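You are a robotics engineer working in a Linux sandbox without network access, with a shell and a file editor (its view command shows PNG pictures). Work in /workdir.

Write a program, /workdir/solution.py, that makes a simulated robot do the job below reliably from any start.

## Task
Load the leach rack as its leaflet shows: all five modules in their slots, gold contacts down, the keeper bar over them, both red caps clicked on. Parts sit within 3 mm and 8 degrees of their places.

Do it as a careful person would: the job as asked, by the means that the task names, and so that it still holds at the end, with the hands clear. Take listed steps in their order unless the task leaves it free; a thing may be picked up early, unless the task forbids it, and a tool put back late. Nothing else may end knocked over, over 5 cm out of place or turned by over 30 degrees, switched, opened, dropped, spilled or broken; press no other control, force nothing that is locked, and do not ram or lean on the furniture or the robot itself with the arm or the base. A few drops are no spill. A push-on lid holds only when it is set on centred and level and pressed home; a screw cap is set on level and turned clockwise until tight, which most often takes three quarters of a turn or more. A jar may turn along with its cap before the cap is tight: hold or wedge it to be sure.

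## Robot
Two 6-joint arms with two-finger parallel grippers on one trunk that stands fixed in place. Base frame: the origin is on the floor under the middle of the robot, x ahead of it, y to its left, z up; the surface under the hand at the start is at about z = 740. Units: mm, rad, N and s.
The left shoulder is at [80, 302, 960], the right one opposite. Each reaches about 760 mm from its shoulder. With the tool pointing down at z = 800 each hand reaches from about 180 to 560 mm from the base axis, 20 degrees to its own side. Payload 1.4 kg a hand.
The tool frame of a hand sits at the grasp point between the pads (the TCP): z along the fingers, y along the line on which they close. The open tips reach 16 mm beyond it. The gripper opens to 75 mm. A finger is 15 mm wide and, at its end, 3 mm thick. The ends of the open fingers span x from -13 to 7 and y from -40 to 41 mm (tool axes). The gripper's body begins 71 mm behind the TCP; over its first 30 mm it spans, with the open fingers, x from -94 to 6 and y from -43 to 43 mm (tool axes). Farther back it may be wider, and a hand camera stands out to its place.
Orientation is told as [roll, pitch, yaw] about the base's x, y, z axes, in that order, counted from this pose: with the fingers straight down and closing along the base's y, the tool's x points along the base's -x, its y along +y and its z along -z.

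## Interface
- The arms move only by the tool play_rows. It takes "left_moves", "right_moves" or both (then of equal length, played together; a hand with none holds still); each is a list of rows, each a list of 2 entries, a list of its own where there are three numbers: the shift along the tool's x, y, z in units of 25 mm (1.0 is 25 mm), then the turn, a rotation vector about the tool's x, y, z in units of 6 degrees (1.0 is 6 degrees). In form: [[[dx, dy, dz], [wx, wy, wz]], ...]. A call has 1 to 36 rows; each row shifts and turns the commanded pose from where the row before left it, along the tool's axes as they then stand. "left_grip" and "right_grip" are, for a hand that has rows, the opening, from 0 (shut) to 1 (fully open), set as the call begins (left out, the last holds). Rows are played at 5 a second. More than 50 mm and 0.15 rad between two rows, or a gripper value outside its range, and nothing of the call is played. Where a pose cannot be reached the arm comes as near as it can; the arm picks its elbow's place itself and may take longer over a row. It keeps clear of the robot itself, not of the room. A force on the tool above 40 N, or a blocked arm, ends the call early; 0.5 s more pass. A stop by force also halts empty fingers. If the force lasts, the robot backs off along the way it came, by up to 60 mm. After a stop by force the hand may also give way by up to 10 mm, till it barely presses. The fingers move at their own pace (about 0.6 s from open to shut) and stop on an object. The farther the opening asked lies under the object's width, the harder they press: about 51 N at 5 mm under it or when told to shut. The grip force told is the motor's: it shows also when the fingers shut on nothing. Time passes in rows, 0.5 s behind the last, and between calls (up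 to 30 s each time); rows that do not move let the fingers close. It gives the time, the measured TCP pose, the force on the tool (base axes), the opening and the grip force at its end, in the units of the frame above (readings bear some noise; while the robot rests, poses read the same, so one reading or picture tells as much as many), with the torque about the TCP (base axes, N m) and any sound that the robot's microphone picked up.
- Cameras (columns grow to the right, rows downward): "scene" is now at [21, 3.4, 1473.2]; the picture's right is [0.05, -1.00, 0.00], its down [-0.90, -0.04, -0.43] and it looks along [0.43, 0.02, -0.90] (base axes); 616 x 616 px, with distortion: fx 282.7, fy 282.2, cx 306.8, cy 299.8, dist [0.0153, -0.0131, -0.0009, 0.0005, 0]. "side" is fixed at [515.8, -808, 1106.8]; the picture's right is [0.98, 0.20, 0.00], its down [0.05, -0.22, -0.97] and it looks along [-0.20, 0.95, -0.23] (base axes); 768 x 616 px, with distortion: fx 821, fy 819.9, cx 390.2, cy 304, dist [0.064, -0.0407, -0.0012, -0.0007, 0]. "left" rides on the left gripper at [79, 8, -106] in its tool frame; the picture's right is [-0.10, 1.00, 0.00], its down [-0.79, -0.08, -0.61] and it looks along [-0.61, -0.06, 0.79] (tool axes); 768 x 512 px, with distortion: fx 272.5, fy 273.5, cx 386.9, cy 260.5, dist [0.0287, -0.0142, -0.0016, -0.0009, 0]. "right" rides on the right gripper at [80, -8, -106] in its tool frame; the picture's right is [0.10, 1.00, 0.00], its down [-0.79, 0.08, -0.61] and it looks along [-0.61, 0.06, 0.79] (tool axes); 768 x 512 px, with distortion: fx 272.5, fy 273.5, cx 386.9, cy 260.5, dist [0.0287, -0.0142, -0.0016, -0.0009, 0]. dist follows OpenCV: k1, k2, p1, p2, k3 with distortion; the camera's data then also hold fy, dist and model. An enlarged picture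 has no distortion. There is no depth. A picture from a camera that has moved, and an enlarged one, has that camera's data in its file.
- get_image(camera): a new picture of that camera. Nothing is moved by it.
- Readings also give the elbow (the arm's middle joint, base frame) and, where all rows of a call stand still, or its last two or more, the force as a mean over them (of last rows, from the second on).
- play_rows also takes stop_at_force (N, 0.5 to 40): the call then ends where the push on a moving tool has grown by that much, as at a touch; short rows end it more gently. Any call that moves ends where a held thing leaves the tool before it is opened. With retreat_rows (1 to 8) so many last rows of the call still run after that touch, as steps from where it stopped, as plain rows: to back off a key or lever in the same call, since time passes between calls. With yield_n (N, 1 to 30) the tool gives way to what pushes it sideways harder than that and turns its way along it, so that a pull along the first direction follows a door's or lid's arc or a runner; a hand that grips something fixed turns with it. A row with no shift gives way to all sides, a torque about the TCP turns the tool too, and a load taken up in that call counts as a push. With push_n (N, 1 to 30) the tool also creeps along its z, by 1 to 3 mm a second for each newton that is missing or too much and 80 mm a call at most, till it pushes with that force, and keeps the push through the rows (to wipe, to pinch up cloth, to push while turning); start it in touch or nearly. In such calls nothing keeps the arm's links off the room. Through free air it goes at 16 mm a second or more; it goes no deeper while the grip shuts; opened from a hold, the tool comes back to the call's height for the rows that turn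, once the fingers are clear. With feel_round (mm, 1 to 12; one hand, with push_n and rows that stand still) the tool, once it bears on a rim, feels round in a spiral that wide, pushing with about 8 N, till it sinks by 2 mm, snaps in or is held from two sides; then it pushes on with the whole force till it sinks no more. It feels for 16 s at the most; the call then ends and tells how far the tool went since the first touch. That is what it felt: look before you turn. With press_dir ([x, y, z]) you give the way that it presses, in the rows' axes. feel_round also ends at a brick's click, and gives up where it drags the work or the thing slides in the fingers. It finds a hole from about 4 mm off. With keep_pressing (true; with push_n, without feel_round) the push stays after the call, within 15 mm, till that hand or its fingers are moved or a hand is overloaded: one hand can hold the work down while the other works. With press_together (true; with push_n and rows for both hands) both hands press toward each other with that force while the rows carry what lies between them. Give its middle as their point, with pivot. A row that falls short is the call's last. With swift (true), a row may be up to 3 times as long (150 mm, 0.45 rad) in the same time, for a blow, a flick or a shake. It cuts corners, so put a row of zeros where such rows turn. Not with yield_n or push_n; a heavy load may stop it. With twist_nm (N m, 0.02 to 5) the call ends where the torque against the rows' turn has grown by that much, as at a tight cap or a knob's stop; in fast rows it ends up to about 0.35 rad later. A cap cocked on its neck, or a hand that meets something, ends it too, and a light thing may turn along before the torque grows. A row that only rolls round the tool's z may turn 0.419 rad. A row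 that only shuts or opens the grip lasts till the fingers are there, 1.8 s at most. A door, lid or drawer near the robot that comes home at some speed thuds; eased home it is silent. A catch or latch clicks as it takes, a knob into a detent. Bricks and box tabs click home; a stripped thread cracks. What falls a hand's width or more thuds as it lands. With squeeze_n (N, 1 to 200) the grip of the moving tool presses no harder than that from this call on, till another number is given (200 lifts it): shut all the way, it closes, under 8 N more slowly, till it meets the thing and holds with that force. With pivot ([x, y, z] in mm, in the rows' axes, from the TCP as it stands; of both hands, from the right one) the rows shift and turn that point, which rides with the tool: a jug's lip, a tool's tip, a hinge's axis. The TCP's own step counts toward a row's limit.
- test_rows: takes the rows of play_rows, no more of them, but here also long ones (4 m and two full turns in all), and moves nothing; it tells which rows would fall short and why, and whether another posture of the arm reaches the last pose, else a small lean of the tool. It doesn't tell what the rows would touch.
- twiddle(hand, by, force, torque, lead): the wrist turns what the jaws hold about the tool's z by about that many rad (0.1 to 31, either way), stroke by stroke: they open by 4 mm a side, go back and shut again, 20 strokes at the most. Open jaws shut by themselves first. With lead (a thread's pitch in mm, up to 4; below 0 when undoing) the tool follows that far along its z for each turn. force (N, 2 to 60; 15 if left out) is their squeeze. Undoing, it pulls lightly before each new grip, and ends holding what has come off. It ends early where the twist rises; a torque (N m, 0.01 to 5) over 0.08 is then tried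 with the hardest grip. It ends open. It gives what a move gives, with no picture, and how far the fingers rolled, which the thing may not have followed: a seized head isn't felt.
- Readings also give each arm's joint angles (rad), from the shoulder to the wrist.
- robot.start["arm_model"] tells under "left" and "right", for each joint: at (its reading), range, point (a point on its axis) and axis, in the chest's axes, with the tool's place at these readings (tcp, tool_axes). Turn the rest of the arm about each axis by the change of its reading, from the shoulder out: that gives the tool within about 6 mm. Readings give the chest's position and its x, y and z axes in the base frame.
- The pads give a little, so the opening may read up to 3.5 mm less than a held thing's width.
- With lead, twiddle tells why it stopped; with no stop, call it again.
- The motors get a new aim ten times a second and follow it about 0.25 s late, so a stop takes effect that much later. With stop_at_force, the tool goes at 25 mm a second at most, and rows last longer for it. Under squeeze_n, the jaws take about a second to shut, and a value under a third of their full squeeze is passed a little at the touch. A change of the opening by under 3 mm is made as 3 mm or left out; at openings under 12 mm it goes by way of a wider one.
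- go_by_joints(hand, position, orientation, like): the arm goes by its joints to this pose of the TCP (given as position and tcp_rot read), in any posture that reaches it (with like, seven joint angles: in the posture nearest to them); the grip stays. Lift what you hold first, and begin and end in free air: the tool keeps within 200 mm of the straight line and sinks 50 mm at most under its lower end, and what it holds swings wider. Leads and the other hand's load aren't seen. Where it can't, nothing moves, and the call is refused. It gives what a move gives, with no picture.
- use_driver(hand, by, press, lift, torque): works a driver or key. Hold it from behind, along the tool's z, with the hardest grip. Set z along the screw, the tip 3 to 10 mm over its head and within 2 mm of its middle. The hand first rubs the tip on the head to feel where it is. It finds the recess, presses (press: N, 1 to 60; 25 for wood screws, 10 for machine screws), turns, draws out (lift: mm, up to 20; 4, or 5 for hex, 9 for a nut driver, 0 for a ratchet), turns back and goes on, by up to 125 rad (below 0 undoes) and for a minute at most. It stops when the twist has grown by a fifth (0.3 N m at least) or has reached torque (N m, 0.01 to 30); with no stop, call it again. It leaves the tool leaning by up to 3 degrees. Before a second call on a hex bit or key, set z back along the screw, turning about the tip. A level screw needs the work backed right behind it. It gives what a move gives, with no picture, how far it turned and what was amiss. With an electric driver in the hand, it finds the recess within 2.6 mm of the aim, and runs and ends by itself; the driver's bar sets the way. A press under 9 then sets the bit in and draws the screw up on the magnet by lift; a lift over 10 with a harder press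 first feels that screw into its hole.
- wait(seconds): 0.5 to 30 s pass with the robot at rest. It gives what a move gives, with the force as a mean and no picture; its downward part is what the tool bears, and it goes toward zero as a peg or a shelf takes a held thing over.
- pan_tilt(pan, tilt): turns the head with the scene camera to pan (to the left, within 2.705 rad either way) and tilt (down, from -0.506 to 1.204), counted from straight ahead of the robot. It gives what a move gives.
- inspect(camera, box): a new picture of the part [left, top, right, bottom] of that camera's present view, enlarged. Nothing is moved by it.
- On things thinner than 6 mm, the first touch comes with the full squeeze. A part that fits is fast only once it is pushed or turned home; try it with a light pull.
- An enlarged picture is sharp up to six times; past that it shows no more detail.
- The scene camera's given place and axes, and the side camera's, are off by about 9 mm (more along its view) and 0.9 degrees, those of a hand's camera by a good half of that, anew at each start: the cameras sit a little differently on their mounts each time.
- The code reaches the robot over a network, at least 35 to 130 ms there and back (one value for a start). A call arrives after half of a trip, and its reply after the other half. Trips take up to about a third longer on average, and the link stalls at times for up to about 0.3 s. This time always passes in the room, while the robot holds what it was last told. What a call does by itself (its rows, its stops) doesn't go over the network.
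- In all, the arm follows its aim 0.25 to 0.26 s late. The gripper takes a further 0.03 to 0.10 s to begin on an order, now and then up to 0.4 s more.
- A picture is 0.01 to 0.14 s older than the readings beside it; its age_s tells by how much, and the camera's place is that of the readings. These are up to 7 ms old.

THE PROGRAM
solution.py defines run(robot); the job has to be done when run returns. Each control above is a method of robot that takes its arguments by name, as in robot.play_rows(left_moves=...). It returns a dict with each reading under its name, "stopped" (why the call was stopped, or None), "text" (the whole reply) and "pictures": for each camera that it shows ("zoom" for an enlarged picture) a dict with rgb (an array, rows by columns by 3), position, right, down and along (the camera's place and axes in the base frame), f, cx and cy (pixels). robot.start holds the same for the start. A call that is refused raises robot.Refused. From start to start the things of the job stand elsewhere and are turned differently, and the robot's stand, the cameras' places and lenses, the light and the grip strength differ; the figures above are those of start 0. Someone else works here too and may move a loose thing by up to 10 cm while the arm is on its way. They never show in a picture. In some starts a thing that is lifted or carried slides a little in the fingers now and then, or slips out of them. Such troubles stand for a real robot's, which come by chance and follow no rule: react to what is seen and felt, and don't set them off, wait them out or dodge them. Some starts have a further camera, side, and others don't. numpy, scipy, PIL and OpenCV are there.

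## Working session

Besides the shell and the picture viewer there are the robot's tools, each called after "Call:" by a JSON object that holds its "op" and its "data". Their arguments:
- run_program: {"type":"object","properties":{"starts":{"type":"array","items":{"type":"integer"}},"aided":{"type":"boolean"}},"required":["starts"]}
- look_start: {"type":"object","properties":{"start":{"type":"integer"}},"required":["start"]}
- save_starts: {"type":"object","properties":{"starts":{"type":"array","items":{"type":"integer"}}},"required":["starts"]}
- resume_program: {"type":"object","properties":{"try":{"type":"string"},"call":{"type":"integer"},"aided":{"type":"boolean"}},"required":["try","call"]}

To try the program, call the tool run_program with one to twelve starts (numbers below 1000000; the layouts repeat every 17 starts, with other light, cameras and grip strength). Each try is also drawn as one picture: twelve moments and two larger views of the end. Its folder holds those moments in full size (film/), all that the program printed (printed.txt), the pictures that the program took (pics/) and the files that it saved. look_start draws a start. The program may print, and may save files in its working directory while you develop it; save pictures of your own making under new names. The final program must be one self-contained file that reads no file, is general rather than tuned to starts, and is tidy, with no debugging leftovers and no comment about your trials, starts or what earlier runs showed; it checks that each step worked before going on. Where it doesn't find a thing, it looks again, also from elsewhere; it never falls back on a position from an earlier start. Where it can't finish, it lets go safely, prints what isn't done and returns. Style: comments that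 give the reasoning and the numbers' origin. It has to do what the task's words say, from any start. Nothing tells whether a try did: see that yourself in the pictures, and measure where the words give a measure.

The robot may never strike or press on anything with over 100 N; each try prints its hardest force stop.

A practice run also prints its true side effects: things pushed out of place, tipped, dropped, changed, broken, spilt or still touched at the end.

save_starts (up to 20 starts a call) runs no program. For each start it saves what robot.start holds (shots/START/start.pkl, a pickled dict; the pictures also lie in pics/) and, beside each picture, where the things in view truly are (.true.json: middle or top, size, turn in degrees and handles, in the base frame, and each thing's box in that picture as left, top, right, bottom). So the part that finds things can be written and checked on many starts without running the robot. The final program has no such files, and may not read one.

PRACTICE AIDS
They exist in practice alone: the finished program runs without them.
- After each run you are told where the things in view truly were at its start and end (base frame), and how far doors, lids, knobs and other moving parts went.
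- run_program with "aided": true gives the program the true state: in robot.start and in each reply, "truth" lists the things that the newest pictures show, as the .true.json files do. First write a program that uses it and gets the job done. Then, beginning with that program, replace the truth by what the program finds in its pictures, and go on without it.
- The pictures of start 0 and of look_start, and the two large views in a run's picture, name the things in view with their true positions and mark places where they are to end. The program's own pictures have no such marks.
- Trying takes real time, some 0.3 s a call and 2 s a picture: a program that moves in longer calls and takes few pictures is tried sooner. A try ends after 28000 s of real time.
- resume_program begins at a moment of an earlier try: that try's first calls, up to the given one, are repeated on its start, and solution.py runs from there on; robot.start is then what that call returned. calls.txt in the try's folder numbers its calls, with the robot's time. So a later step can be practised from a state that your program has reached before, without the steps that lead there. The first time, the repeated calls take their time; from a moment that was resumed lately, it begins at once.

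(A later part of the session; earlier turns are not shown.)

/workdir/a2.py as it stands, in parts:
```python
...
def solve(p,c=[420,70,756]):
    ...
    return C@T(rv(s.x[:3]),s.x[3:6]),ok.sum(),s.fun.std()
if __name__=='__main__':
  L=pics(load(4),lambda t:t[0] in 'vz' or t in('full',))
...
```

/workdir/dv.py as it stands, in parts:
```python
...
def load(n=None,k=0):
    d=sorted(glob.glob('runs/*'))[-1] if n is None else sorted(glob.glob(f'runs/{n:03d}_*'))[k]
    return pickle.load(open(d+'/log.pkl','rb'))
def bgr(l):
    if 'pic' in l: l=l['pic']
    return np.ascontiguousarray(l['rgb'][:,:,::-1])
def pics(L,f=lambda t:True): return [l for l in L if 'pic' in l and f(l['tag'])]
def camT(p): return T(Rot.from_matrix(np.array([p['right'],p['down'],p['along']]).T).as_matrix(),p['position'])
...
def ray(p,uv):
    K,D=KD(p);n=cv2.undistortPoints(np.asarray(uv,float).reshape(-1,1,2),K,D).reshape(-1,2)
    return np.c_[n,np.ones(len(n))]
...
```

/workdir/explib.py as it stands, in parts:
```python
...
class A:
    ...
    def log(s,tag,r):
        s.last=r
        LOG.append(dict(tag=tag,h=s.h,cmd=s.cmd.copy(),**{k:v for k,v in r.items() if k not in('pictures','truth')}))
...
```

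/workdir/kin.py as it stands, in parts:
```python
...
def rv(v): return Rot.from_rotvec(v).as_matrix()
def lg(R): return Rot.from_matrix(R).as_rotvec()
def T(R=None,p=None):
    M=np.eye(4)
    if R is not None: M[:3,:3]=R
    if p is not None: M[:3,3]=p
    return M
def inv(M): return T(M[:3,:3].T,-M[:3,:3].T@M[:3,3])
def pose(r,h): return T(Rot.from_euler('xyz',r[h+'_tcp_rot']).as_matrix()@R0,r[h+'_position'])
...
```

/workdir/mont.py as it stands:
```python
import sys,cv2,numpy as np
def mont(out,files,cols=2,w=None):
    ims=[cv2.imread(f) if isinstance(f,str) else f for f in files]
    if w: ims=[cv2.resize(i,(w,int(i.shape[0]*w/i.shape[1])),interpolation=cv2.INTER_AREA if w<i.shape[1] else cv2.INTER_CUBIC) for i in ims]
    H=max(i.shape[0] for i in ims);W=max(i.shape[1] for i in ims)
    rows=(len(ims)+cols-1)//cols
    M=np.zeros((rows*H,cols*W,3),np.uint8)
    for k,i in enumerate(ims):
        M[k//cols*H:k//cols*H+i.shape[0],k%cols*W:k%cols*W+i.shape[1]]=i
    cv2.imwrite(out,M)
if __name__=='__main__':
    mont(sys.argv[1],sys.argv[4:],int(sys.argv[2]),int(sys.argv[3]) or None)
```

Call:
{"op": "run_program", "data": {"starts": [0,16,33,34], "aided": true}}

```text
start 0: the program ran to its end; ended at 42 s after 30 calls; force stops 0; side effects: none; picture: runs/008_start0/film.png
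truly, at the start (base frame, mm): scrap module middle [390.0, 205.0, 764.0], turned 0.0 degrees; laptop scrap module middle [430.0, -60.0, 763.0], turned 0.0 degrees; scrap module middle [390.0, 250.0, 764.0], turned 0.0 degrees; laptop scrap module middle [430.0, -105.0, 763.0], turned 0.0 degrees; scrap module middle [390.0, 295.0, 764.0], turned 0.0 degrees; keeper bar middle [275.0, -80.0, 762.0], turned -7.0 degrees; post cap middle [358.0, -68.0, 756.0], turned 126.0 degrees; post cap middle [308.0, 134.0, 757.0], turned 171.0 degrees; folded scrub top middle [409.0, -374.0, 769.0], turned -89.0 degrees; folded scrub top middle [426.0, -369.0, 749.0], turned -91.0 degrees; blue scrub top middle [420.0, 535.0, 758.0], its own corners (two of the hem, then the upper outer ends) [[337.0, 731.0, 742.0], [204.0, 380.0, 741.0], [512.0, 314.0, 741.0], [481.0, 813.0, 747.0]], the middle of its top edge [535.0, 536.0, 752.0], 38% lying open; rack kit board middle [390.0, 70.0, 749.0], turned -90.0 degrees; leach rack middle [420.0, 70.0, 776.0], turned -90.0 degrees
truly, at the end (base frame, mm): scrap module middle [390.0, 205.0, 764.0], turned 0.0 degrees; laptop scrap module middle [430.0, -60.0, 763.0], turned 0.0 degrees; scrap module middle [390.0, 250.0, 764.0], turned 0.0 degrees; laptop scrap module middle [430.0, -105.0, 763.0], turned 0.0 degrees; scrap module middle [390.0, 295.0, 764.0], turned 0.0 degrees; keeper bar middle [275.0, -80.0, 762.0], turned -7.0 degrees; post cap middle [358.0, -68.0, 756.0], turned 126.0 degrees; post cap middle [308.0, 134.0, 757.0], turned 171.0 degrees; folded scrub top middle [409.0, -374.0, 769.0], turned -89.0 degrees; folded scrub top middle [426.0, -369.0, 749.0], turned -91.0 degrees; blue scrub top middle [420.0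, 535.0, 758.0], its own corners (two of the hem, then the upper outer ends) [[337.0, 731.0, 742.0], [204.0, 380.0, 741.0], [512.0, 314.0, 741.0], [481.0, 813.0, 747.0]], the middle of its top edge [535.0, 536.0, 752.0], 38% lying open; rack kit board middle [390.0, 70.0, 749.0], turned -90.0 degrees; leach rack middle [420.0, 70.0, 776.0], turned -90.0 degrees

start 16: the program ran to its end; ended at 44 s after 30 calls; force stops 0; side effects: none; picture: runs/008_start16/film.png
truly, at the start (base frame, mm): scrap module middle [390.0, 155.0, 764.0], turned 0.0 degrees; laptop scrap module middle [430.0, -110.0, 763.0], turned 0.0 degrees; scrap module middle [390.0, 200.0, 764.0], turned 0.0 degrees; laptop scrap module middle [430.0, -155.0, 763.0], turned 0.0 degrees; scrap module middle [390.0, 245.0, 764.0], turned 0.0 degrees; keeper bar middle [420.0, -212.0, 762.0], turned -90.0 degrees; post cap middle [292.0, 11.0, 756.0], turned -36.0 degrees; post cap middle [408.0, -79.0, 756.0], turned 70.0 degrees; rack kit board middle [390.0, 20.0, 749.0], turned -90.0 degrees; leach rack middle [420.0, 20.0, 776.0], turned -90.0 degrees; blue scrub top middle [420.0, 485.0, 758.0], its own corners (two of the hem, then the upper outer ends) [[337.0, 681.0, 742.0], [204.0, 330.0, 741.0], [513.0, 264.0, 741.0], [481.0, 763.0, 747.0]], the middle of its top edge [535.0, 486.0, 752.0], 38% lying open; leach rack leaflet middle [661.0, 16.0, 873.0], turned -90.0 degrees
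truly, at the end (base frame, mm): scrap module middle [390.0, 155.0, 764.0], turned 0.0 degrees; laptop scrap module middle [430.0, -110.0, 763.0], turned 0.0 degrees; scrap module middle [390.0, 200.0, 764.0], turned 0.0 degrees; laptop scrap module middle [430.0, -155.0, 763.0], turned 0.0 degrees; scrap module middle [390.0, 245.0, 764.0], turned 0.0 degrees; keeper bar middle [420.0, -212.0, 762.0], turned -90.0 degrees; post cap middle [292.0, 11.0, 756.0], turned -36.0 degrees; post cap middle [408.0, -79.0, 756.0], turned 70.0 degrees; folded scrub top middle [409.0, -424.0, 769.0], turned -89.0 degrees; folded scrub top middle [426.0, -419.0, 749.0], turned -91.0 degrees; blue scrub top middle [420.0, 485.0, 758.0], its own corners (two of the hem, then the upper outer ends) [[337.0, 681.0, 742.0], [204.0, 330.0, 741.0], [513.0, 264.0, 741.0], [481.0, 763.0, 747.0]], the middle of its top edge [535.0, 486.0, 752.0], 38% lying open; rack kit board middle [390.0, 20.0, 749.0], turned -90.0 degrees; leach rack middle [420.0, 20.0, 776.0], turned -90.0 degrees; green scrub top middle [667.0, 505.0, 757.0], its own corners (two of the hem, then the upper outer ends) [[889.0, 312.0, 742.0], [825.0, 689.0, 742.0], [561.0, 778.0, 747.0], [575.0, 301.0, 744.0]], the middle of its top edge [552.0, 515.0, 742.0], 37% lying open

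start 33: the program ran to its end; ended at 45 s after 30 calls; force stops 0; side effects: none; picture: runs/008_start33/film.png
truly, at the start (base frame, mm): scrap module middle [390.0, 155.0, 764.0], turned 0.0 degrees; laptop scrap module middle [430.0, -110.0, 763.0], turned 0.0 degrees; scrap module middle [390.0, 200.0, 764.0], turned 0.0 degrees; laptop scrap module middle [430.0, -155.0, 763.0], turned 0.0 degrees; scrap module middle [390.0, 245.0, 764.0], turned 0.0 degrees; keeper bar middle [420.0, -212.0, 762.0], turned -90.0 degrees; post cap middle [292.0, 11.0, 756.0], turned -36.0 degrees; post cap middle [408.0, -79.0, 756.0], turned 70.0 degrees; rack kit board middle [390.0, 20.0, 749.0], turned -90.0 degrees; leach rack middle [420.0, 20.0, 776.0], turned -90.0 degrees; blue scrub top middle [420.0, 485.0, 758.0], its own corners (two of the hem, then the upper outer ends) [[337.0, 681.0, 742.0], [204.0, 330.0, 741.0], [513.0, 264.0, 741.0], [481.0, 763.0, 747.0]], the middle of its top edge [535.0, 485.0, 752.0], 38% lying open; leach rack leaflet middle [661.0, 15.0, 873.0], turned -90.0 degrees
truly, at the end (base frame, mm): scrap module middle [390.0, 155.0, 764.0], turned 0.0 degrees; laptop scrap module middle [430.0, -110.0, 763.0], turned 0.0 degrees; scrap module middle [390.0, 200.0, 764.0], turned 0.0 degrees; laptop scrap module middle [430.0, -155.0, 763.0], turned 0.0 degrees; scrap module middle [390.0, 245.0, 764.0], turned 0.0 degrees; keeper bar middle [420.0, -212.0, 762.0], turned -90.0 degrees; post cap middle [292.0, 11.0, 756.0], turned -36.0 degrees; post cap middle [408.0, -79.0, 756.0], turned 70.0 degrees; folded scrub top middle [409.0, -424.0, 769.0], turned -89.0 degrees; folded scrub top middle [426.0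, -419.0, 749.0], turned -91.0 degrees; blue scrub top middle [420.0, 485.0, 758.0], its own corners (two of the hem, then the upper outer ends) [[337.0, 681.0, 742.0], [204.0, 330.0, 741.0], [513.0, 264.0, 741.0], [481.0, 763.0, 747.0]], the middle of its top edge [535.0, 485.0, 752.0], 38% lying open; rack kit board middle [390.0, 20.0, 749.0], turned -90.0 degrees; leach rack middle [420.0, 20.0, 776.0], turned -90.0 degrees; green scrub top middle [667.0, 504.0, 757.0], its own corners (two of the hem, then the upper outer ends) [[889.0, 312.0, 742.0], [825.0, 688.0, 742.0], [562.0, 777.0, 747.0], [575.0, 300.0, 744.0]], the middle of its top edge [552.0, 514.0, 742.0], 37% lying open

start 34: the program ran to its end; ended at 44 s after 30 calls; force stops 0; side effects: none; picture: runs/008_start34/film.png
truly, at the start (base frame, mm): scrap module middle [390.0, 205.0, 764.0], turned 0.0 degrees; laptop scrap module middle [430.0, -60.0, 763.0], turned 0.0 degrees; scrap module middle [390.0, 250.0, 764.0], turned 0.0 degrees; laptop scrap module middle [430.0, -105.0, 763.0], turned 0.0 degrees; scrap module middle [390.0, 295.0, 764.0], turned 0.0 degrees; keeper bar middle [275.0, -80.0, 762.0], turned -7.0 degrees; post cap middle [358.0, -68.0, 756.0], turned 126.0 degrees; post cap middle [308.0, 134.0, 757.0], turned 171.0 degrees; rack kit board middle [390.0, 70.0, 749.0], turned -90.0 degrees; leach rack middle [420.0, 70.0, 776.0], turned -90.0 degrees; blue scrub top middle [420.0, 535.0, 758.0], its own corners (two of the hem, then the upper outer ends) [[337.0, 731.0, 742.0], [204.0, 380.0, 741.0], [513.0, 314.0, 741.0], [481.0, 813.0, 747.0]], the middle of its top edge [535.0, 535.0, 752.0], 38% lying open; leach rack leaflet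 middle [676.0, 70.0, 873.0], turned -80.0 degrees
truly, at the end (base frame, mm): scrap module middle [390.0, 205.0, 764.0], turned 0.0 degrees; laptop scrap module middle [430.0, -60.0, 763.0], turned 0.0 degrees; scrap module middle [390.0, 250.0, 764.0], turned 0.0 degrees; laptop scrap module middle [430.0, -105.0, 763.0], turned 0.0 degrees; scrap module middle [390.0, 295.0, 764.0], turned 0.0 degrees; keeper bar middle [275.0, -80.0, 762.0], turned -7.0 degrees; post cap middle [358.0, -68.0, 756.0], turned 126.0 degrees; post cap middle [308.0, 134.0, 757.0], turned 171.0 degrees; folded scrub top middle [409.0, -374.0, 769.0], turned -89.0 degrees; folded scrub top middle [426.0, -369.0, 749.0], turned -91.0 degrees; blue scrub top middle [420.0, 535.0, 758.0], its own corners (two of the hem, then the upper outer ends) [[337.0, 731.0, 742.0], [204.0, 380.0, 741.0], [513.0, 314.0, 741.0], [481.0, 813.0, 747.0]], the middle of its top edge [535.0, 535.0, 752.0], 38% lying open; rack kit board middle [390.0, 70.0, 749.0], turned -90.0 degrees; leach rack middle [420.0, 70.0, 776.0], turned -90.0 degrees
```

```bash
cd /workdir; python3 - <<'E'
from dv import *
P=pics(load(8,0),lambda t:t in('z','other'))
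def gam(i): return (255*(i/255.)**.55).astype(np.uint8)
mont('v/a.png',[gam(bgr(l)) for l in P],2)
print([(l['tag'],l['pic']['rgb'].shape) for l in P])
E
```

```text
[('z', (512, 768, 3)), ('z', (512, 768, 3)), ('other', (512, 768, 3)), ('z', (512, 768, 3))]
```

View /workdir/v/a.png

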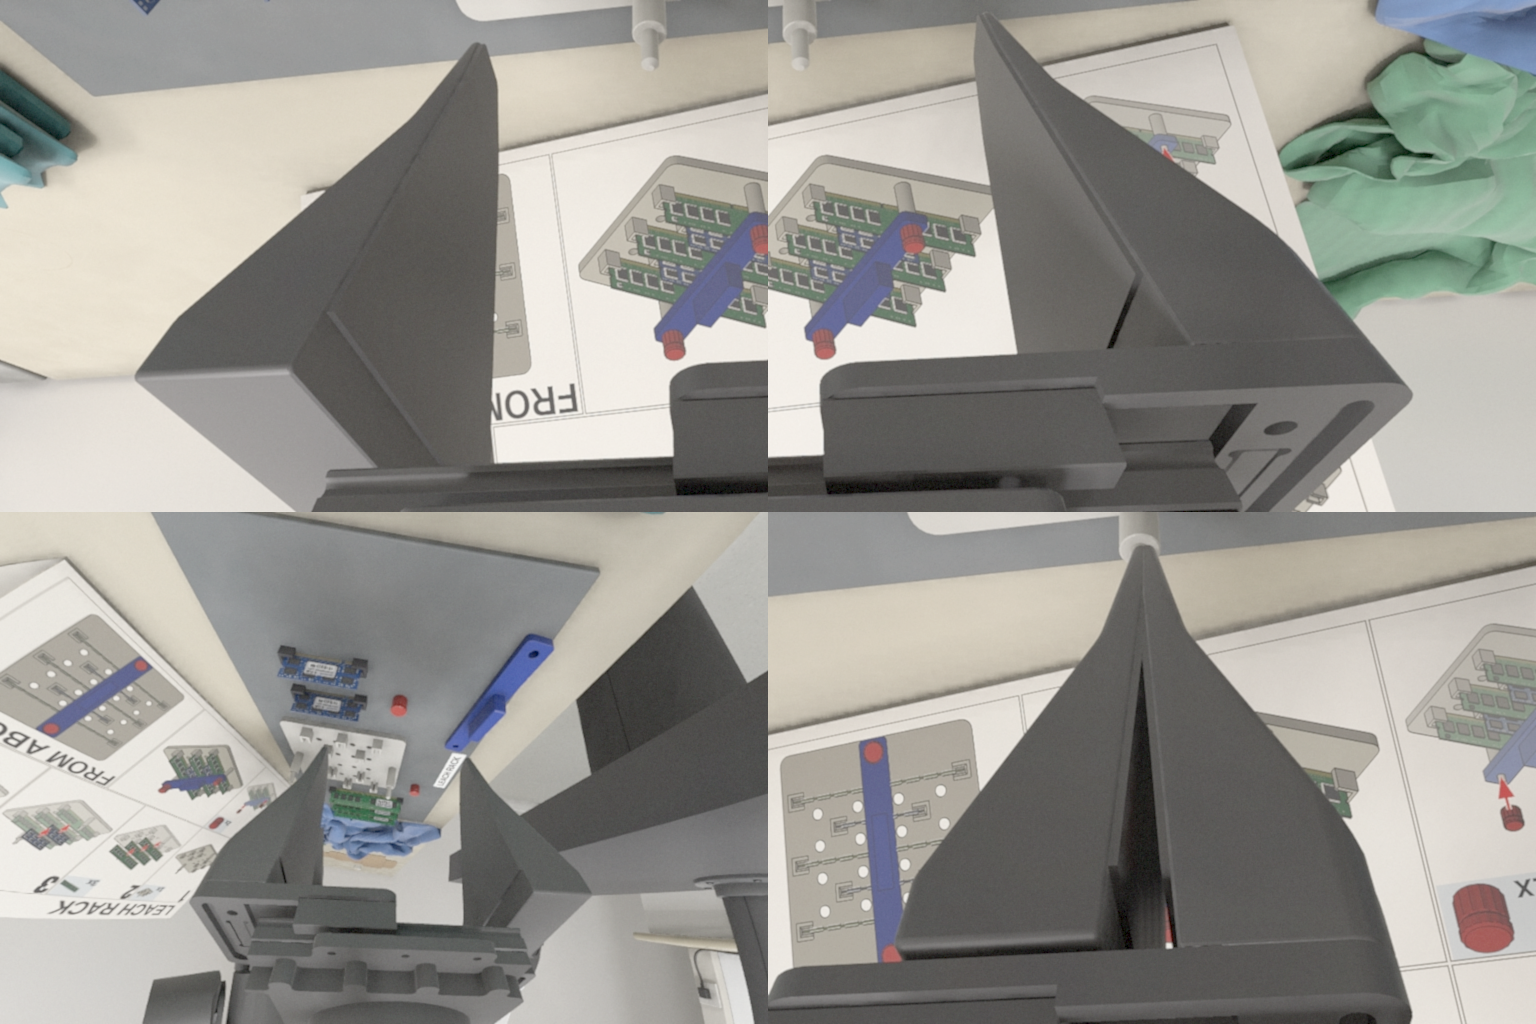

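```bash
cd /workdir; cat > a5.py <<'E'
from dv import *
from scipy.optimize import least_squares
L=load(8,0);P=pics(L,lambda t:t=='z')
for k in range(4):
  for l in pics(load(8,k),lambda t:t=='g1'): M=inv(l['pose'])@camT(l['pic']);print(l['h'],M[:3,3],M[:3,:3].T.ravel(),l['grip'])
print([l['grip'] for l in pics(L)])
M=inv(P[0]['pose'])@camT(P[0]['pic'])
def R(i,uv): return M[:3,:3]@ray(P[i]['pic'],[uv])[0]
A=dict(T1=(473,45),T=(480,43),T2=(489,50),K=(411,118),Sh=(174,323),W=(136,378),B=(498,88))
B=dict(T1=(993,17),T=(986,12),T2=(977,19),K=(1053,86),Sh=(1283,243),Sh2=(1314,276),W=(1412,392),B=(975,58))
Ac=dict(T1=(1136,549),K=(1099,636),Sh=(915,880),W=(895,945));Bc=dict(T1=(1153,549),K=(1187,633),Sh=(1335,808),Sh2=(1363,852),W=(1411,1015))
def tri(r1,r2,dy):
    t=np.linalg.lstsq(np.c_[r1,-r2],[0,dy,0],rcond=None)[0];return M[:3,3]+r1*t[0],np.linalg.norm(r1*t[0]-r2*t[1]-[0,dy,0]).round(2)
for k in Ac: print('A',k,tri(R(0,A[k]),R(2,np.subtract(Ac[k],[768,512])),-37.5))
for k in Bc: print('B',k,tri(R(1,np.subtract(B[k],[768,0])),R(2,np.subtract(Bc[k],[768,512])),37.5))
for k in('T2','B'): print(k,tri(R(0,A[k]),R(1,np.subtract(B[k],[768,0])),-75))
for n,r in(('RtA',R(0,(492,455))),('RtB',R(1,(1017-768,350)))):
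    for y in(-37.5,37.5):
        t=(y+2.3-M[1,3])/r[1]
        if t>0: print(n,M[:3,3]+r*t)
E
python3 a5.py
```

```text
left [  79.2      8.398 -106.461] [-0.098  0.995  0.001 -0.787 -0.077 -0.612 -0.609 -0.061  0.791] 75.0
right [  79.094   -7.676 -107.145] [ 0.097  0.995  0.001 -0.787  0.078 -0.611 -0.609  0.058  0.791] 75.0
left [  78.941    7.294 -106.296] [-0.097  0.995 -0.002 -0.786 -0.078 -0.613 -0.61  -0.058  0.79 ] 75.0
right [  79.342   -7.985 -106.78 ] [ 0.097  0.995 -0.    -0.786  0.077 -0.613 -0.61   0.06   0.79 ] 75.0
left [  79.638    8.415 -106.222] [-0.097  0.995  0.    -0.786 -0.077 -0.613 -0.61  -0.06   0.79 ] 75.0
right [  80.072   -7.684 -106.333] [ 0.099  0.995  0.001 -0.786  0.079 -0.613 -0.61   0.06   0.79 ] 75.0
left [  78.671    7.843 -106.404] [-0.096  0.995  0.001 -0.787 -0.076 -0.612 -0.609 -0.06   0.791] 75.0
right [  79.067   -7.387 -108.682] [ 0.098  0.995 -0.001 -0.784  0.077 -0.616 -0.613  0.061  0.788] 75.0
[75.0, 75.0, 75.0, 75.0, 49.9, 25.0, 0.0, 0.0, 75.0, 49.9, 25.0, 0.0]
A T1 (array([ 20.669, -37.263,   4.254]), np.float64(0.22))
A K (array([ 20.38 , -42.435, -20.964]), np.float64(0.35))
A Sh (array([ 20.587, -59.037, -62.663]), np.float64(0.18))
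A W (array([ 20.045, -59.251, -69.716]), np.float64(0.03))
B T1 (array([20.389, 40.761,  2.829]), np.float64(0.44))
B K (array([ 18.407,  45.582, -20.537]), np.float64(0.42))
B Sh (array([ 20.682,  59.32 , -59.692]), np.float64(1.99))
B Sh2 (array([ 18.514,  61.56 , -63.004]), np.float64(1.43))
B W (array([ 17.929,  62.085, -76.675]), np.float64(0.78))
T2 (array([ 16.735, -35.877,   8.671]), np.float64(0.32))
B (array([  7.518, -35.945,   7.092]), np.float64(0.6))
RtA [-36.344 -35.2   -55.218]
RtB [-31.921  39.8   -40.284]
```

Call:
{"op": "save_starts", "data": {"starts": [100,101,102,103,104,105,106,107,108,109,110,111,112,113,114,115,116,117,118,119]}}

```text
shots/100: start.pkl, pics/000_scene.true.json, pics/000_right.true.json, pics/000_left.true.json, pics/000_side.true.json
shots/101: start.pkl, pics/000_scene.true.json, pics/000_right.true.json, pics/000_left.true.json, pics/000_side.true.json
shots/102: start.pkl, pics/000_scene.true.json, pics/000_right.true.json, pics/000_left.true.json, pics/000_side.true.json
shots/103: start.pkl, pics/000_scene.true.json, pics/000_right.true.json, pics/000_left.true.json, pics/000_side.true.json
shots/104: start.pkl, pics/000_scene.true.json, pics/000_right.true.json, pics/000_left.true.json, pics/000_side.true.json
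shots/105: start.pkl, pics/000_scene.true.json, pics/000_right.true.json, pics/000_left.true.json, pics/000_side.true.json
shots/106: start.pkl, pics/000_scene.true.json, pics/000_right.true.json, pics/000_left.true.json, pics/000_side.true.json
shots/107: start.pkl, pics/000_scene.true.json, pics/000_right.true.json, pics/000_left.true.json, pics/000_side.true.json
shots/108: start.pkl, pics/000_scene.true.json, pics/000_right.true.json, pics/000_left.true.json, pics/000_side.true.json
shots/109: start.pkl, pics/000_scene.true.json, pics/000_right.true.json, pics/000_left.true.json, pics/000_side.true.json
shots/110: start.pkl, pics/000_scene.true.json, pics/000_right.true.json, pics/000_left.true.json, pics/000_side.true.json
shots/111: start.pkl, pics/000_scene.true.json, pics/000_right.true.json, pics/000_left.true.json, pics/000_side.true.json
shots/112: start.pkl, pics/000_scene.true.json, pics/000_right.true.json, pics/000_left.true.json, pics/000_side.true.json
shots/113: start.pkl, pics/000_scene.true.json, pics/000_right.true.json, pics/000_left.true.json, pics/000_side.true.json
shots/114: start.pkl, pics/000_scene.true.json, pics/000_right.true.json, pics/000_left.true.json, pics/000_side.true.json
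shots/115: start.pkl, pics/000_scene.true.json, pics/000_right.true.json, pics/000_left.true.json, pics/000_side.true.json
shots/116: start.pkl, pics/000_scene.true.json, pics/000_right.true.json, pics/000_left.true.json, pics/000_side.true.json
shots/117: start.pkl, pics/000_scene.true.json, pics/000_right.true.json, pics/000_left.true.json, pics/000_side.true.json
shots/118: start.pkl, pics/000_scene.true.json, pics/000_right.true.json, pics/000_left.true.json, pics/000_side.true.json
shots/119: start.pkl, pics/000_scene.true.json, pics/000_right.true.json, pics/000_left.true.json, pics/000_side.true.json
```

```bash
cd /workdir; cat > a6.py <<'E'
from dv import *
from scipy.optimize import least_squares
import scipy.sparse as sp,sys
S=[pickle.load(open(f,'rb')) for f in sorted(glob.glob('shots/*/start.pkl'))]
NOM={}
for h in('left','right'):
    Ms=np.array([inv(pose(s,h))@camT(s['pictures'][h]) for s in S])
    NOM[h]=T(Rot.from_matrix(Ms[:,:3,:3]).mean().as_matrix(),Ms[:,:3,3].mean(0));print(h,NOM[h][:3,3],Ms[:,:3,3].std(0),lg(NOM[h][:3,:3]).round(5).tolist())
print('side' , sum('side' in s['pictures'] for s in S),len(S),[round(s['pictures']['left']['f']) for s in S],[round(s['pictures']['scene']['f']) for s in S])
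def pj(p,Y):
    x=Y[...,0]/Y[...,2];y=Y[...,1]/Y[...,2];k1,k2,p1,p2,k3=p.get('dist',[0]*5);r=x*x+y*y;d=1+r*(k1+r*(k2+r*k3))
    return np.stack([p['f']*(x*d+2*p1*x*y+p2*(r+2*x*x))+p['cx'],p.get('fy',p['f'])*(y*d+p1*(r+2*y*y)+2*p2*x*y)+p['cy']],-1)
def samp(im,uv):
    sh=uv.shape[:-1];u=uv.reshape(-1,2).astype(np.float32);n=len(u);u=np.vstack([u,np.zeros((-n%1000,2),np.float32)]).reshape(-1,1000,2)
    return cv2.remap(im,u,None,cv2.INTER_LINEAR,borderMode=cv2.BORDER_REPLICATE).reshape((-1,)+im.shape[2:])[:n].reshape(sh+im.shape[2:])
# x, offset from pad face, z ; sides: 0 both, 1 plain finger, 2 rack finger; sgn: outward normal sense
SEG=np.array([[7,1.5,14, 7,6,-8],[7,7,-11,7,21,-46],[2,0,16,-5,0,16],[-8,0,13,-36,0,-26],[7,23,-52,7,23.2,-57],[7,23,-60,7,23,-70],[7,24,-53,7,24,-62],[7,.9,16,5,.3,16]],float)
SIDE=[0,0,0,0,1,1,2,0];SGN=[1,1,-1,-1,1,1,1,-1];N=[8,16,4,14,4,8,6,1]
def model(SEG,h,w):
    X=[];D=[];G=[]
    for sg,sd,s,n in zip(SEG,SIDE,SGN,N):
        for f in(-1,1):
            kind=1 if (f==-1)==(h=='left') else 2
            if sd and sd!=kind: continue
            t=(np.arange(n)[:,None]+.5)/n;P=sg[:3]*(1-t)+sg[3:]*t;P[:,1]=f*(P[:,1]+w/2);d=(sg[3:]-sg[:3])*[1,f,1]
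            X.append(P);D.append(np.tile(d/np.linalg.norm(d)*s*f,(n,1)))
    return np.vstack(X),np.vstack(D)
def pn(p,M,X,D):
    Y=(X-M[:3,3])@M[:3,:3];u=pj(p,Y);t=pj(p,Y+D@M[:3,:3]*.1)-u;t/=np.linalg.norm(t,axis=1)[:,None]
    return u,np.c_[t[:,1],-t[:,0]]
def edges(g,u,n,R):
    s=np.arange(-R,R+.01,.5);pr=samp(g,u[:,None]+n[:,None]*s[None,:,None]);d=pr[:,2:]-pr[:,:-2]
    i=np.clip(d.argmax(1),1,d.shape[1]-2);a,b,c=[d[np.arange(len(d)),i+k] for k in(-1,0,1)]
    return u+n*(s[1:-1][i]+.5*np.clip(.5*(a-c)/np.minimum(a-2*b+c,-1e-6),-1,1))[:,None],b
def mount(h,x): return T(rv(x[:3])@NOM[h][:3,:3],NOM[h][:3,3]+x[3:])
def calib(p,h,w,SEG,x=None):
    g=cv2.cvtColor(p['rgb'],cv2.COLOR_RGB2GRAY).astype(np.float32);X,D=model(SEG,h,w)
    if x is None:
        b=cv2.GaussianBlur(np.log(g+15),(0,0),2.5);gr=np.dstack([cv2.Sobel(b,-1,1,0),cv2.Sobel(b,-1,0,1)])/8
        u,n=pn(p,NOM[h],X,D);r=np.arange(-18,18.1,1.5);O=np.stack(np.meshgrid(r,r,r),-1).reshape(-1,3)
        uv=pj(p,(X[None]-O[:,None]-NOM[h][:3,3])@NOM[h][:3,:3]);sc=np.clip((samp(gr,uv)*n).sum(-1),-.02,.08).mean(1)
        x=np.r_[0,0,0,O[sc.argmax()]]
    g=cv2.GaussianBlur(g,(0,0),.7)
    for R in(6,4,2.5):
        u,n=pn(p,mount(h,x),X,D);e,st=edges(g,u,n,R);ok=st>4
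        f=lambda x:np.r_[(((pj(p,(X-mount(h,x)[:3,3])@mount(h,x)[:3,:3])-e)*n).sum(1))[ok]/.3,x[:3]/.01,x[3:]/8]
        s=least_squares(f,x,loss='cauchy');x=s.x
    return x,(e,n,ok),np.mean(np.abs(s.fun[:-6])<2)*ok.mean()
if __name__=='__main__':
    V=[(s['pictures'][h],h,75.,len(S)*(h=='left')+i) for h in('left','right') for i,s in enumerate(S)]
    for k in range(4): V+=[(l['pic'],l['h'],l['grip'],2*len(S)+2*k+(l['h']=='left')) for l in pics(load(8,k),lambda t:t[0]=='g')]
    nc=2*len(S)+8;Xs=[None]*nc;S0=SEG.copy()
    for it in range(4):
        O=[]
        for p,h,w,c in V:
            x,o,q=calib(p,h,w,SEG,Xs[c] if (it%2 or w<70) else None)
            if w>70: Xs[c]=x
            O.append((o,q))
        print('q',np.percentile([o[1] for o in O],[0,10,50,90]))
        use=[i for i in range(len(V)) if O[i][1]>np.percentile([o[1] for o in O],12)]
        z=np.r_[SEG.ravel(),np.ravel(Xs)];ns=SEG.size
        for gn in range(6):
            Hh=np.diag(np.r_[np.full(ns,1/5.**2),np.tile([1e4]*3+[1/36]*3,nc)]);gg=Hh@(z-np.r_[S0.ravel(),np.zeros(nc*6)])
            for i in use:
                p,h,w,c=V[i];e,n,ok=O[i][0];idx=np.r_[np.arange(ns),ns+6*c+np.arange(6)]
                def f(v):
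                    M=mount(h,v[ns:]);return ((pj(p,(model(v[:ns].reshape(-1,6),h,w)[0]-M[:3,3])@M[:3,:3])-e)*n).sum(1)[ok]/.3
                v=z[idx];r=f(v);J=np.array([(f(v+np.eye(len(v))[k]*1e-4)-r)/1e-4 for k in range(len(v))]).T;W=1/(1+r*r)/3
                Hh[np.ix_(idx,idx)]+=J.T@(J*W[:,None]);gg[idx]+=J.T@(W*r)
            z=z-np.linalg.solve(Hh,gg)
        SEG=z[:ns].reshape(-1,6);Xs=list(z[ns:].reshape(-1,6));A=np.array(Xs)
        print(SEG.round(2));print('mean',A.mean(0),'std',A.std(0))
    pickle.dump((SEG,Xs,NOM),open('fing.pkl','wb'));print(A[-8:])
    ims=[]
    for i in list(np.argsort([o[1] for o in O])[:4])+[len(V)-2,len(V)-16]:
        p,h,w,c=V[i];im=cv2.resize(bgr(p)[170:450,120:690],None,fx=1.4,fy=1.4);u,n=pn(p,mount(h,Xs[c]),*model(SEG,h,w))
        for a in u: cv2.circle(im,tuple(((a-[120,170]+.5)*1.4).astype(int)),1,(0,255,255),-1)
        cv2.putText(im,'%.2f'%O[i][1],(5,20),0,.6,(0,0,255),2);ims.append(im)
    mont('v/a.png',ims,2)
E
time python3 a6.py 2>&1 | tail -42
```

```text
 [  7.38  24.31 -52.85   6.49  23.58 -67.61]
 [  6.44  24.16 -44.05   6.22  24.31 -55.13]
 [  3.95   0.25  14.71   1.95  -0.35  14.71]]
mean [-0.003 -0.    -0.001  0.167 -0.365 -0.585] std [0.005 0.005 0.004 5.188 3.005 4.811]
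q [0.048 0.519 0.74  0.808]
[[  6.8    3.12  12.84   6.93   6.92  -9.14]
 [  7.04   7.39 -12.36   7.21  19.36 -41.44]
 [  0.35   0.23  15.5   -5.66   0.14  14.71]
 [ -7.16  -0.13  12.13 -36.59   1.32 -21.13]
 [  6.95  25.66 -51.28   2.98  28.69 -54.46]
 [  5.93  24.86 -62.01   8.26  23.9  -61.3 ]
 [  6.73  23.05 -49.22   5.61  24.39 -59.88]
 [  5.92   1.15  15.22   3.92   0.55  15.22]]
mean [-0.002 -0.    -0.001  0.172 -0.414 -0.306] std [0.004 0.005 0.004 5.134 2.914 4.834]
q [0.452 0.615 0.769 0.846]
[[  6.95   2.75  14.79   6.97   6.62  -7.16]
 [  7.14   5.87  -8.7    7.24  20.16 -43.14]
 [  1.19   0.19  15.59  -7.02   0.11  14.24]
 [ -4.88  -0.28  14.53 -36.49   1.33 -21.08]
 [  6.57  25.07 -51.95   8.76  24.02 -54.95]
 [  4.57  24.49 -64.55   5.45  23.25 -66.3 ]
 [  6.57  23.55 -51.71   5.02  25.06 -60.83]
 [  6.39   0.74  15.5    4.39   0.14  15.5 ]]
mean [-0.003 -0.    -0.001  0.109 -0.617 -0.242] std [0.005 0.005 0.004 5.272 3.002 4.766]
q [0.048 0.562 0.769 0.837]
[[  7.13   2.42  15.9    7.06   6.6   -7.2 ]
 [  7.26   5.59  -8.22   7.33  19.1  -40.89]
 [ -1.11   0.21  15.24  -6.22   0.11  13.39]
 [ -6.59  -0.13  12.03 -35.     1.24 -19.73]
 [  8.54  23.51 -54.54  10.3   23.29 -58.55]
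 [  1.09  30.78 -54.3    3.48  26.73 -61.  ]
 [  6.08  24.12 -51.64   5.2   24.91 -62.69]
 [  6.42   0.53  14.89   4.42  -0.07  14.89]]
mean [-0.002 -0.    -0.001  0.169 -0.515 -0.379] std [0.005 0.005 0.005 5.279 2.908 4.795]
[[  0.002   0.008   0.009   7.951  -4.633  -3.678]
 [  0.001  -0.005  -0.004 -11.583  -1.087   6.441]
 [ -0.007  -0.001   0.007  -5.552   0.584   0.442]
 [ -0.007  -0.002  -0.001   4.344   2.387   2.672]
 [ -0.006  -0.003   0.007  -6.973   5.599   0.577]
 [ -0.007   0.005  -0.004  -0.445   1.884  -4.302]
 [ -0.004  -0.014   0.002   0.395  -4.906   1.479]
 [ -0.006   0.002  -0.005   3.21   -0.978  -4.687]]
real	1m47.624s
user	1m41.984s
sys	0m7.231s
```

View /workdir/v/a.png

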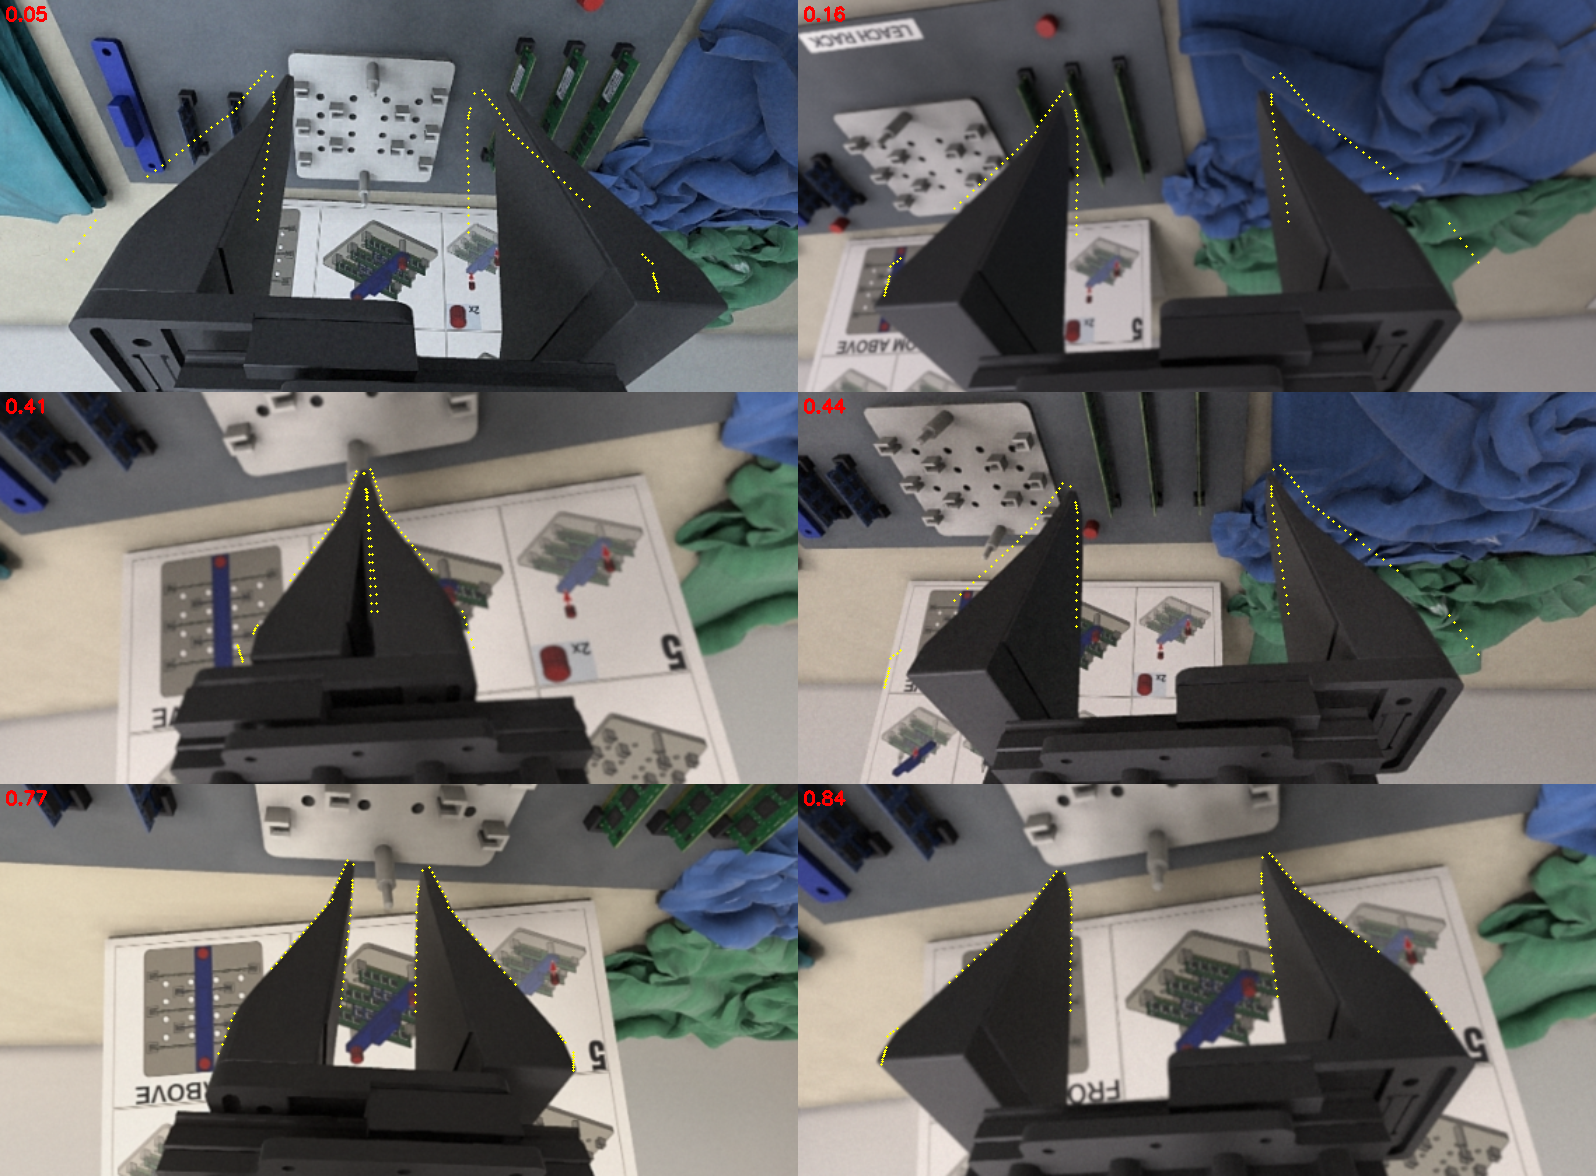

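```bash
cd /workdir; python3 - <<'E'
from dv import *
SEG,Xs,NOM=pickle.load(open('fing.pkl','rb'));x=Xs[-7]
M=T(rv(x[:3])@NOM['left'][:3,:3],NOM['left'][:3,3]+x[3:])
P=pics(load(8,0),lambda t:t=='z')
def on(i,uv,ax,v):
    r=M[:3,:3]@ray(P[i]['pic'],[uv])[0];return (M[:3,3]+r*(v-M[ax,3])/r[ax]).round(1)
print('W',on(0,(136,378),0,7),on(0,(150,390),1,-61),on(0,(295,500),1,-61))
print('Wr',on(1,(1412-768,392),0,7),on(1,(1402-768,408),1,62),on(1,(1310-768,505),1,62))
print('Sh',on(0,(174,323),0,7),on(1,(1283-768,243),0,7),on(1,(1314-768,276),0,7),on(1,(1400-768,375),0,7))
print('bar',on(1,(870-768,362),0,7),on(1,(1005-768,354),0,7),on(1,(870-768,362),0,0),on(1,(1005-768,354),0,0))
print('rail',on(0,(505,463),2,-71),on(0,(660,458),2,-71))
print('barend',on(0,(671,385),0,7),on(0,(673,440),2,-62))
E
```

```text
W [  7.  -62.  -62.6] [  5.1 -61.  -63.2] [-31.3 -61.  -62.3]
Wr [  7.   60.8 -70.4] [  3.2  62.  -70.2] [-19.9  62.  -71. ]
Sh [  7.  -62.3 -55. ] [  7.   60.3 -51.4] [  7.   60.7 -56.4] [  7.   61.  -68.7]
bar [  7.    8.1 -64.4] [  7.   23.  -64.3] [  0.    8.3 -60.4] [  0.   24.9 -60.2]
rail [ -0.2 -16.7 -71. ] [ -0.6   0.8 -71. ]
barend [  7.    2.7 -66.7] [-16.5   1.2 -62. ]
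```

```bash
cd /workdir; python3 - <<'E'
s=open('a6.py').read()
a=s.index('SEG=np.array');b=s.index('def model')
s=s[:a]+'''SEG=np.array([[7.1,2.7,14, 7.1,6.6,-7.2],[7.2,7.2,-12,7.3,20,-43],[1,0.2,15.8,-5,0.1,14.3],[-8,0,11,-35,1.2,-20],[3,23.7,-63.2,-24,23.7,-62.5],[7,23.3,-58,7,23.5,-67],[2,24.3,-70.2,-15,24.3,-70.8],[7,-27,-64.4,7,-17,-64.4],[6.4,.6,15.5,4.4,0,15.5]],float)
SIDE=[0,0,0,0,1,2,2,2,0];SGN=[1,1,-1,-1,1,1,1,1,-1];N=[8,14,3,12,10,4,6,5,1]
'''+s[b:]
s=s.replace("if sd and sd!=kind: continue","if sd and (sd!=kind or w<70): continue")
s=s.replace("Hh=np.diag(np.r_[np.full(ns,1/5.**2),np.tile([1e4]*3+[1/36]*3,nc)]);","Hh=np.diag(np.r_[np.full(ns,1/3.**2),np.tile([4e4]*3+[1/25,1/9,1/25],nc)])\n            for k,sg in enumerate(S0):\n                d=(sg[3:]-sg[:3]);d/=np.linalg.norm(d)\n                for o in(0,3): Hh[6*k+o:6*k+o+3,6*k+o:6*k+o+3]+=np.outer(d,d)*1e3\n            ")
s=s.replace("sc=np.clip((samp(gr,uv)*n).sum(-1),-.02,.08).mean(1)","sc=np.clip((samp(gr,uv)*n).sum(-1),-.02,.05).mean(1);ins=samp(np.log(g+15)+p['rgb'].std(-1).astype(np.float32)/8,uv-n*4);sc-=.03*ins.mean(1)")
s=s.replace("for k in range(4): V+=[(l['pic'],l['h'],l['grip'],2*len(S)+2*k+(l['h']=='left')) for l in pics(load(8,k),lambda t:t[0]=='g')]","for k in range(4): V+=[(l['pic'],l['h'],l['grip'],2*len(S)+2*k+(l['h']=='left')) for l in pics(load(8,k),lambda t:t[0]=='g' and t!='g0')]")
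s=s.replace("len(V)-16]","len(V)-12]").replace("range(4):\n        O=[]","range(3):\n        O=[]").replace("x[:3]/.01,x[3:]/8","x[:3]/.005,x[3:]/6")
open('a6.py','w').write(s)
E
time python3 a6.py > o.txt 2>&1; head -3 o.txt;  tail -20 o.txt
```

```text
left [  79.659    7.983 -106.262] [0.85  0.52  0.431] [-0.4968, -0.5475, 1.60134]
right [  79.465   -7.68  -106.932] [0.305 0.228 0.377] [-0.53363, -0.4838, 1.41516]
side 37 37 [272, 272, 272, 272, 272, 272, 272, 272, 272, 272, 272, 272, 272, 272, 272, 272, 272, 272, 272, 272, 272, 272, 272, 272, 272, 272, 272, 272, 272, 272, 272, 272, 272, 272, 272, 272, 272] [283, 298, 300, 273, 298, 292, 271, 287, 333, 286, 294, 276, 308, 309, 337, 283, 272, 333, 301, 268, 320, 270, 269, 300, 281, 326, 282, 293, 320, 307, 323, 314, 309, 313, 311, 332, 301]
mean [-0.001 -0.    -0.     0.166 -0.374 -0.209] std [0.004 0.005 0.003 4.95  2.822 4.621]
q [0.515 0.772 0.881 0.96 ]
[[  7.     2.84  14.03   7.06   6.57  -7.21]
 [  7.27   7.13 -12.03   7.32  20.02 -42.99]
 [  1.07   0.24  15.53  -5.1    0.15  14.71]
 [ -7.96  -0.12  10.96 -35.25   1.25 -19.78]
 [  3.01  24.68 -62.82 -24.01  24.38 -62.97]
 [  5.96  24.19 -57.98   5.75  24.36 -66.98]
 [  1.98  25.31 -69.63 -15.04  25.3  -69.62]
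 [  7.89 -27.   -64.73   7.74 -17.   -64.63]
 [  6.39   0.62  15.26   4.39   0.02  15.26]]
mean [-0.001 -0.    -0.     0.12  -0.422 -0.194] std [0.004 0.005 0.003 4.822 2.789 4.364]
[[  0.002   0.006   0.008   8.003  -4.814  -3.392]
 [  0.002  -0.006  -0.004 -11.552  -0.976   6.534]
 [ -0.006  -0.002   0.006  -5.653   0.497   0.823]
 [ -0.008  -0.003  -0.002   4.605   2.29    2.463]
 [ -0.005  -0.003   0.007  -7.084   5.636   0.931]
 [ -0.007   0.003  -0.004  -0.294   1.977  -4.474]
 [ -0.003  -0.012   0.001   0.219  -5.025   1.494]
 [ -0.005   0.001  -0.004   3.283  -0.804  -4.706]]
real	1m43.953s
user	1m41.339s
sys	0m5.602s
```

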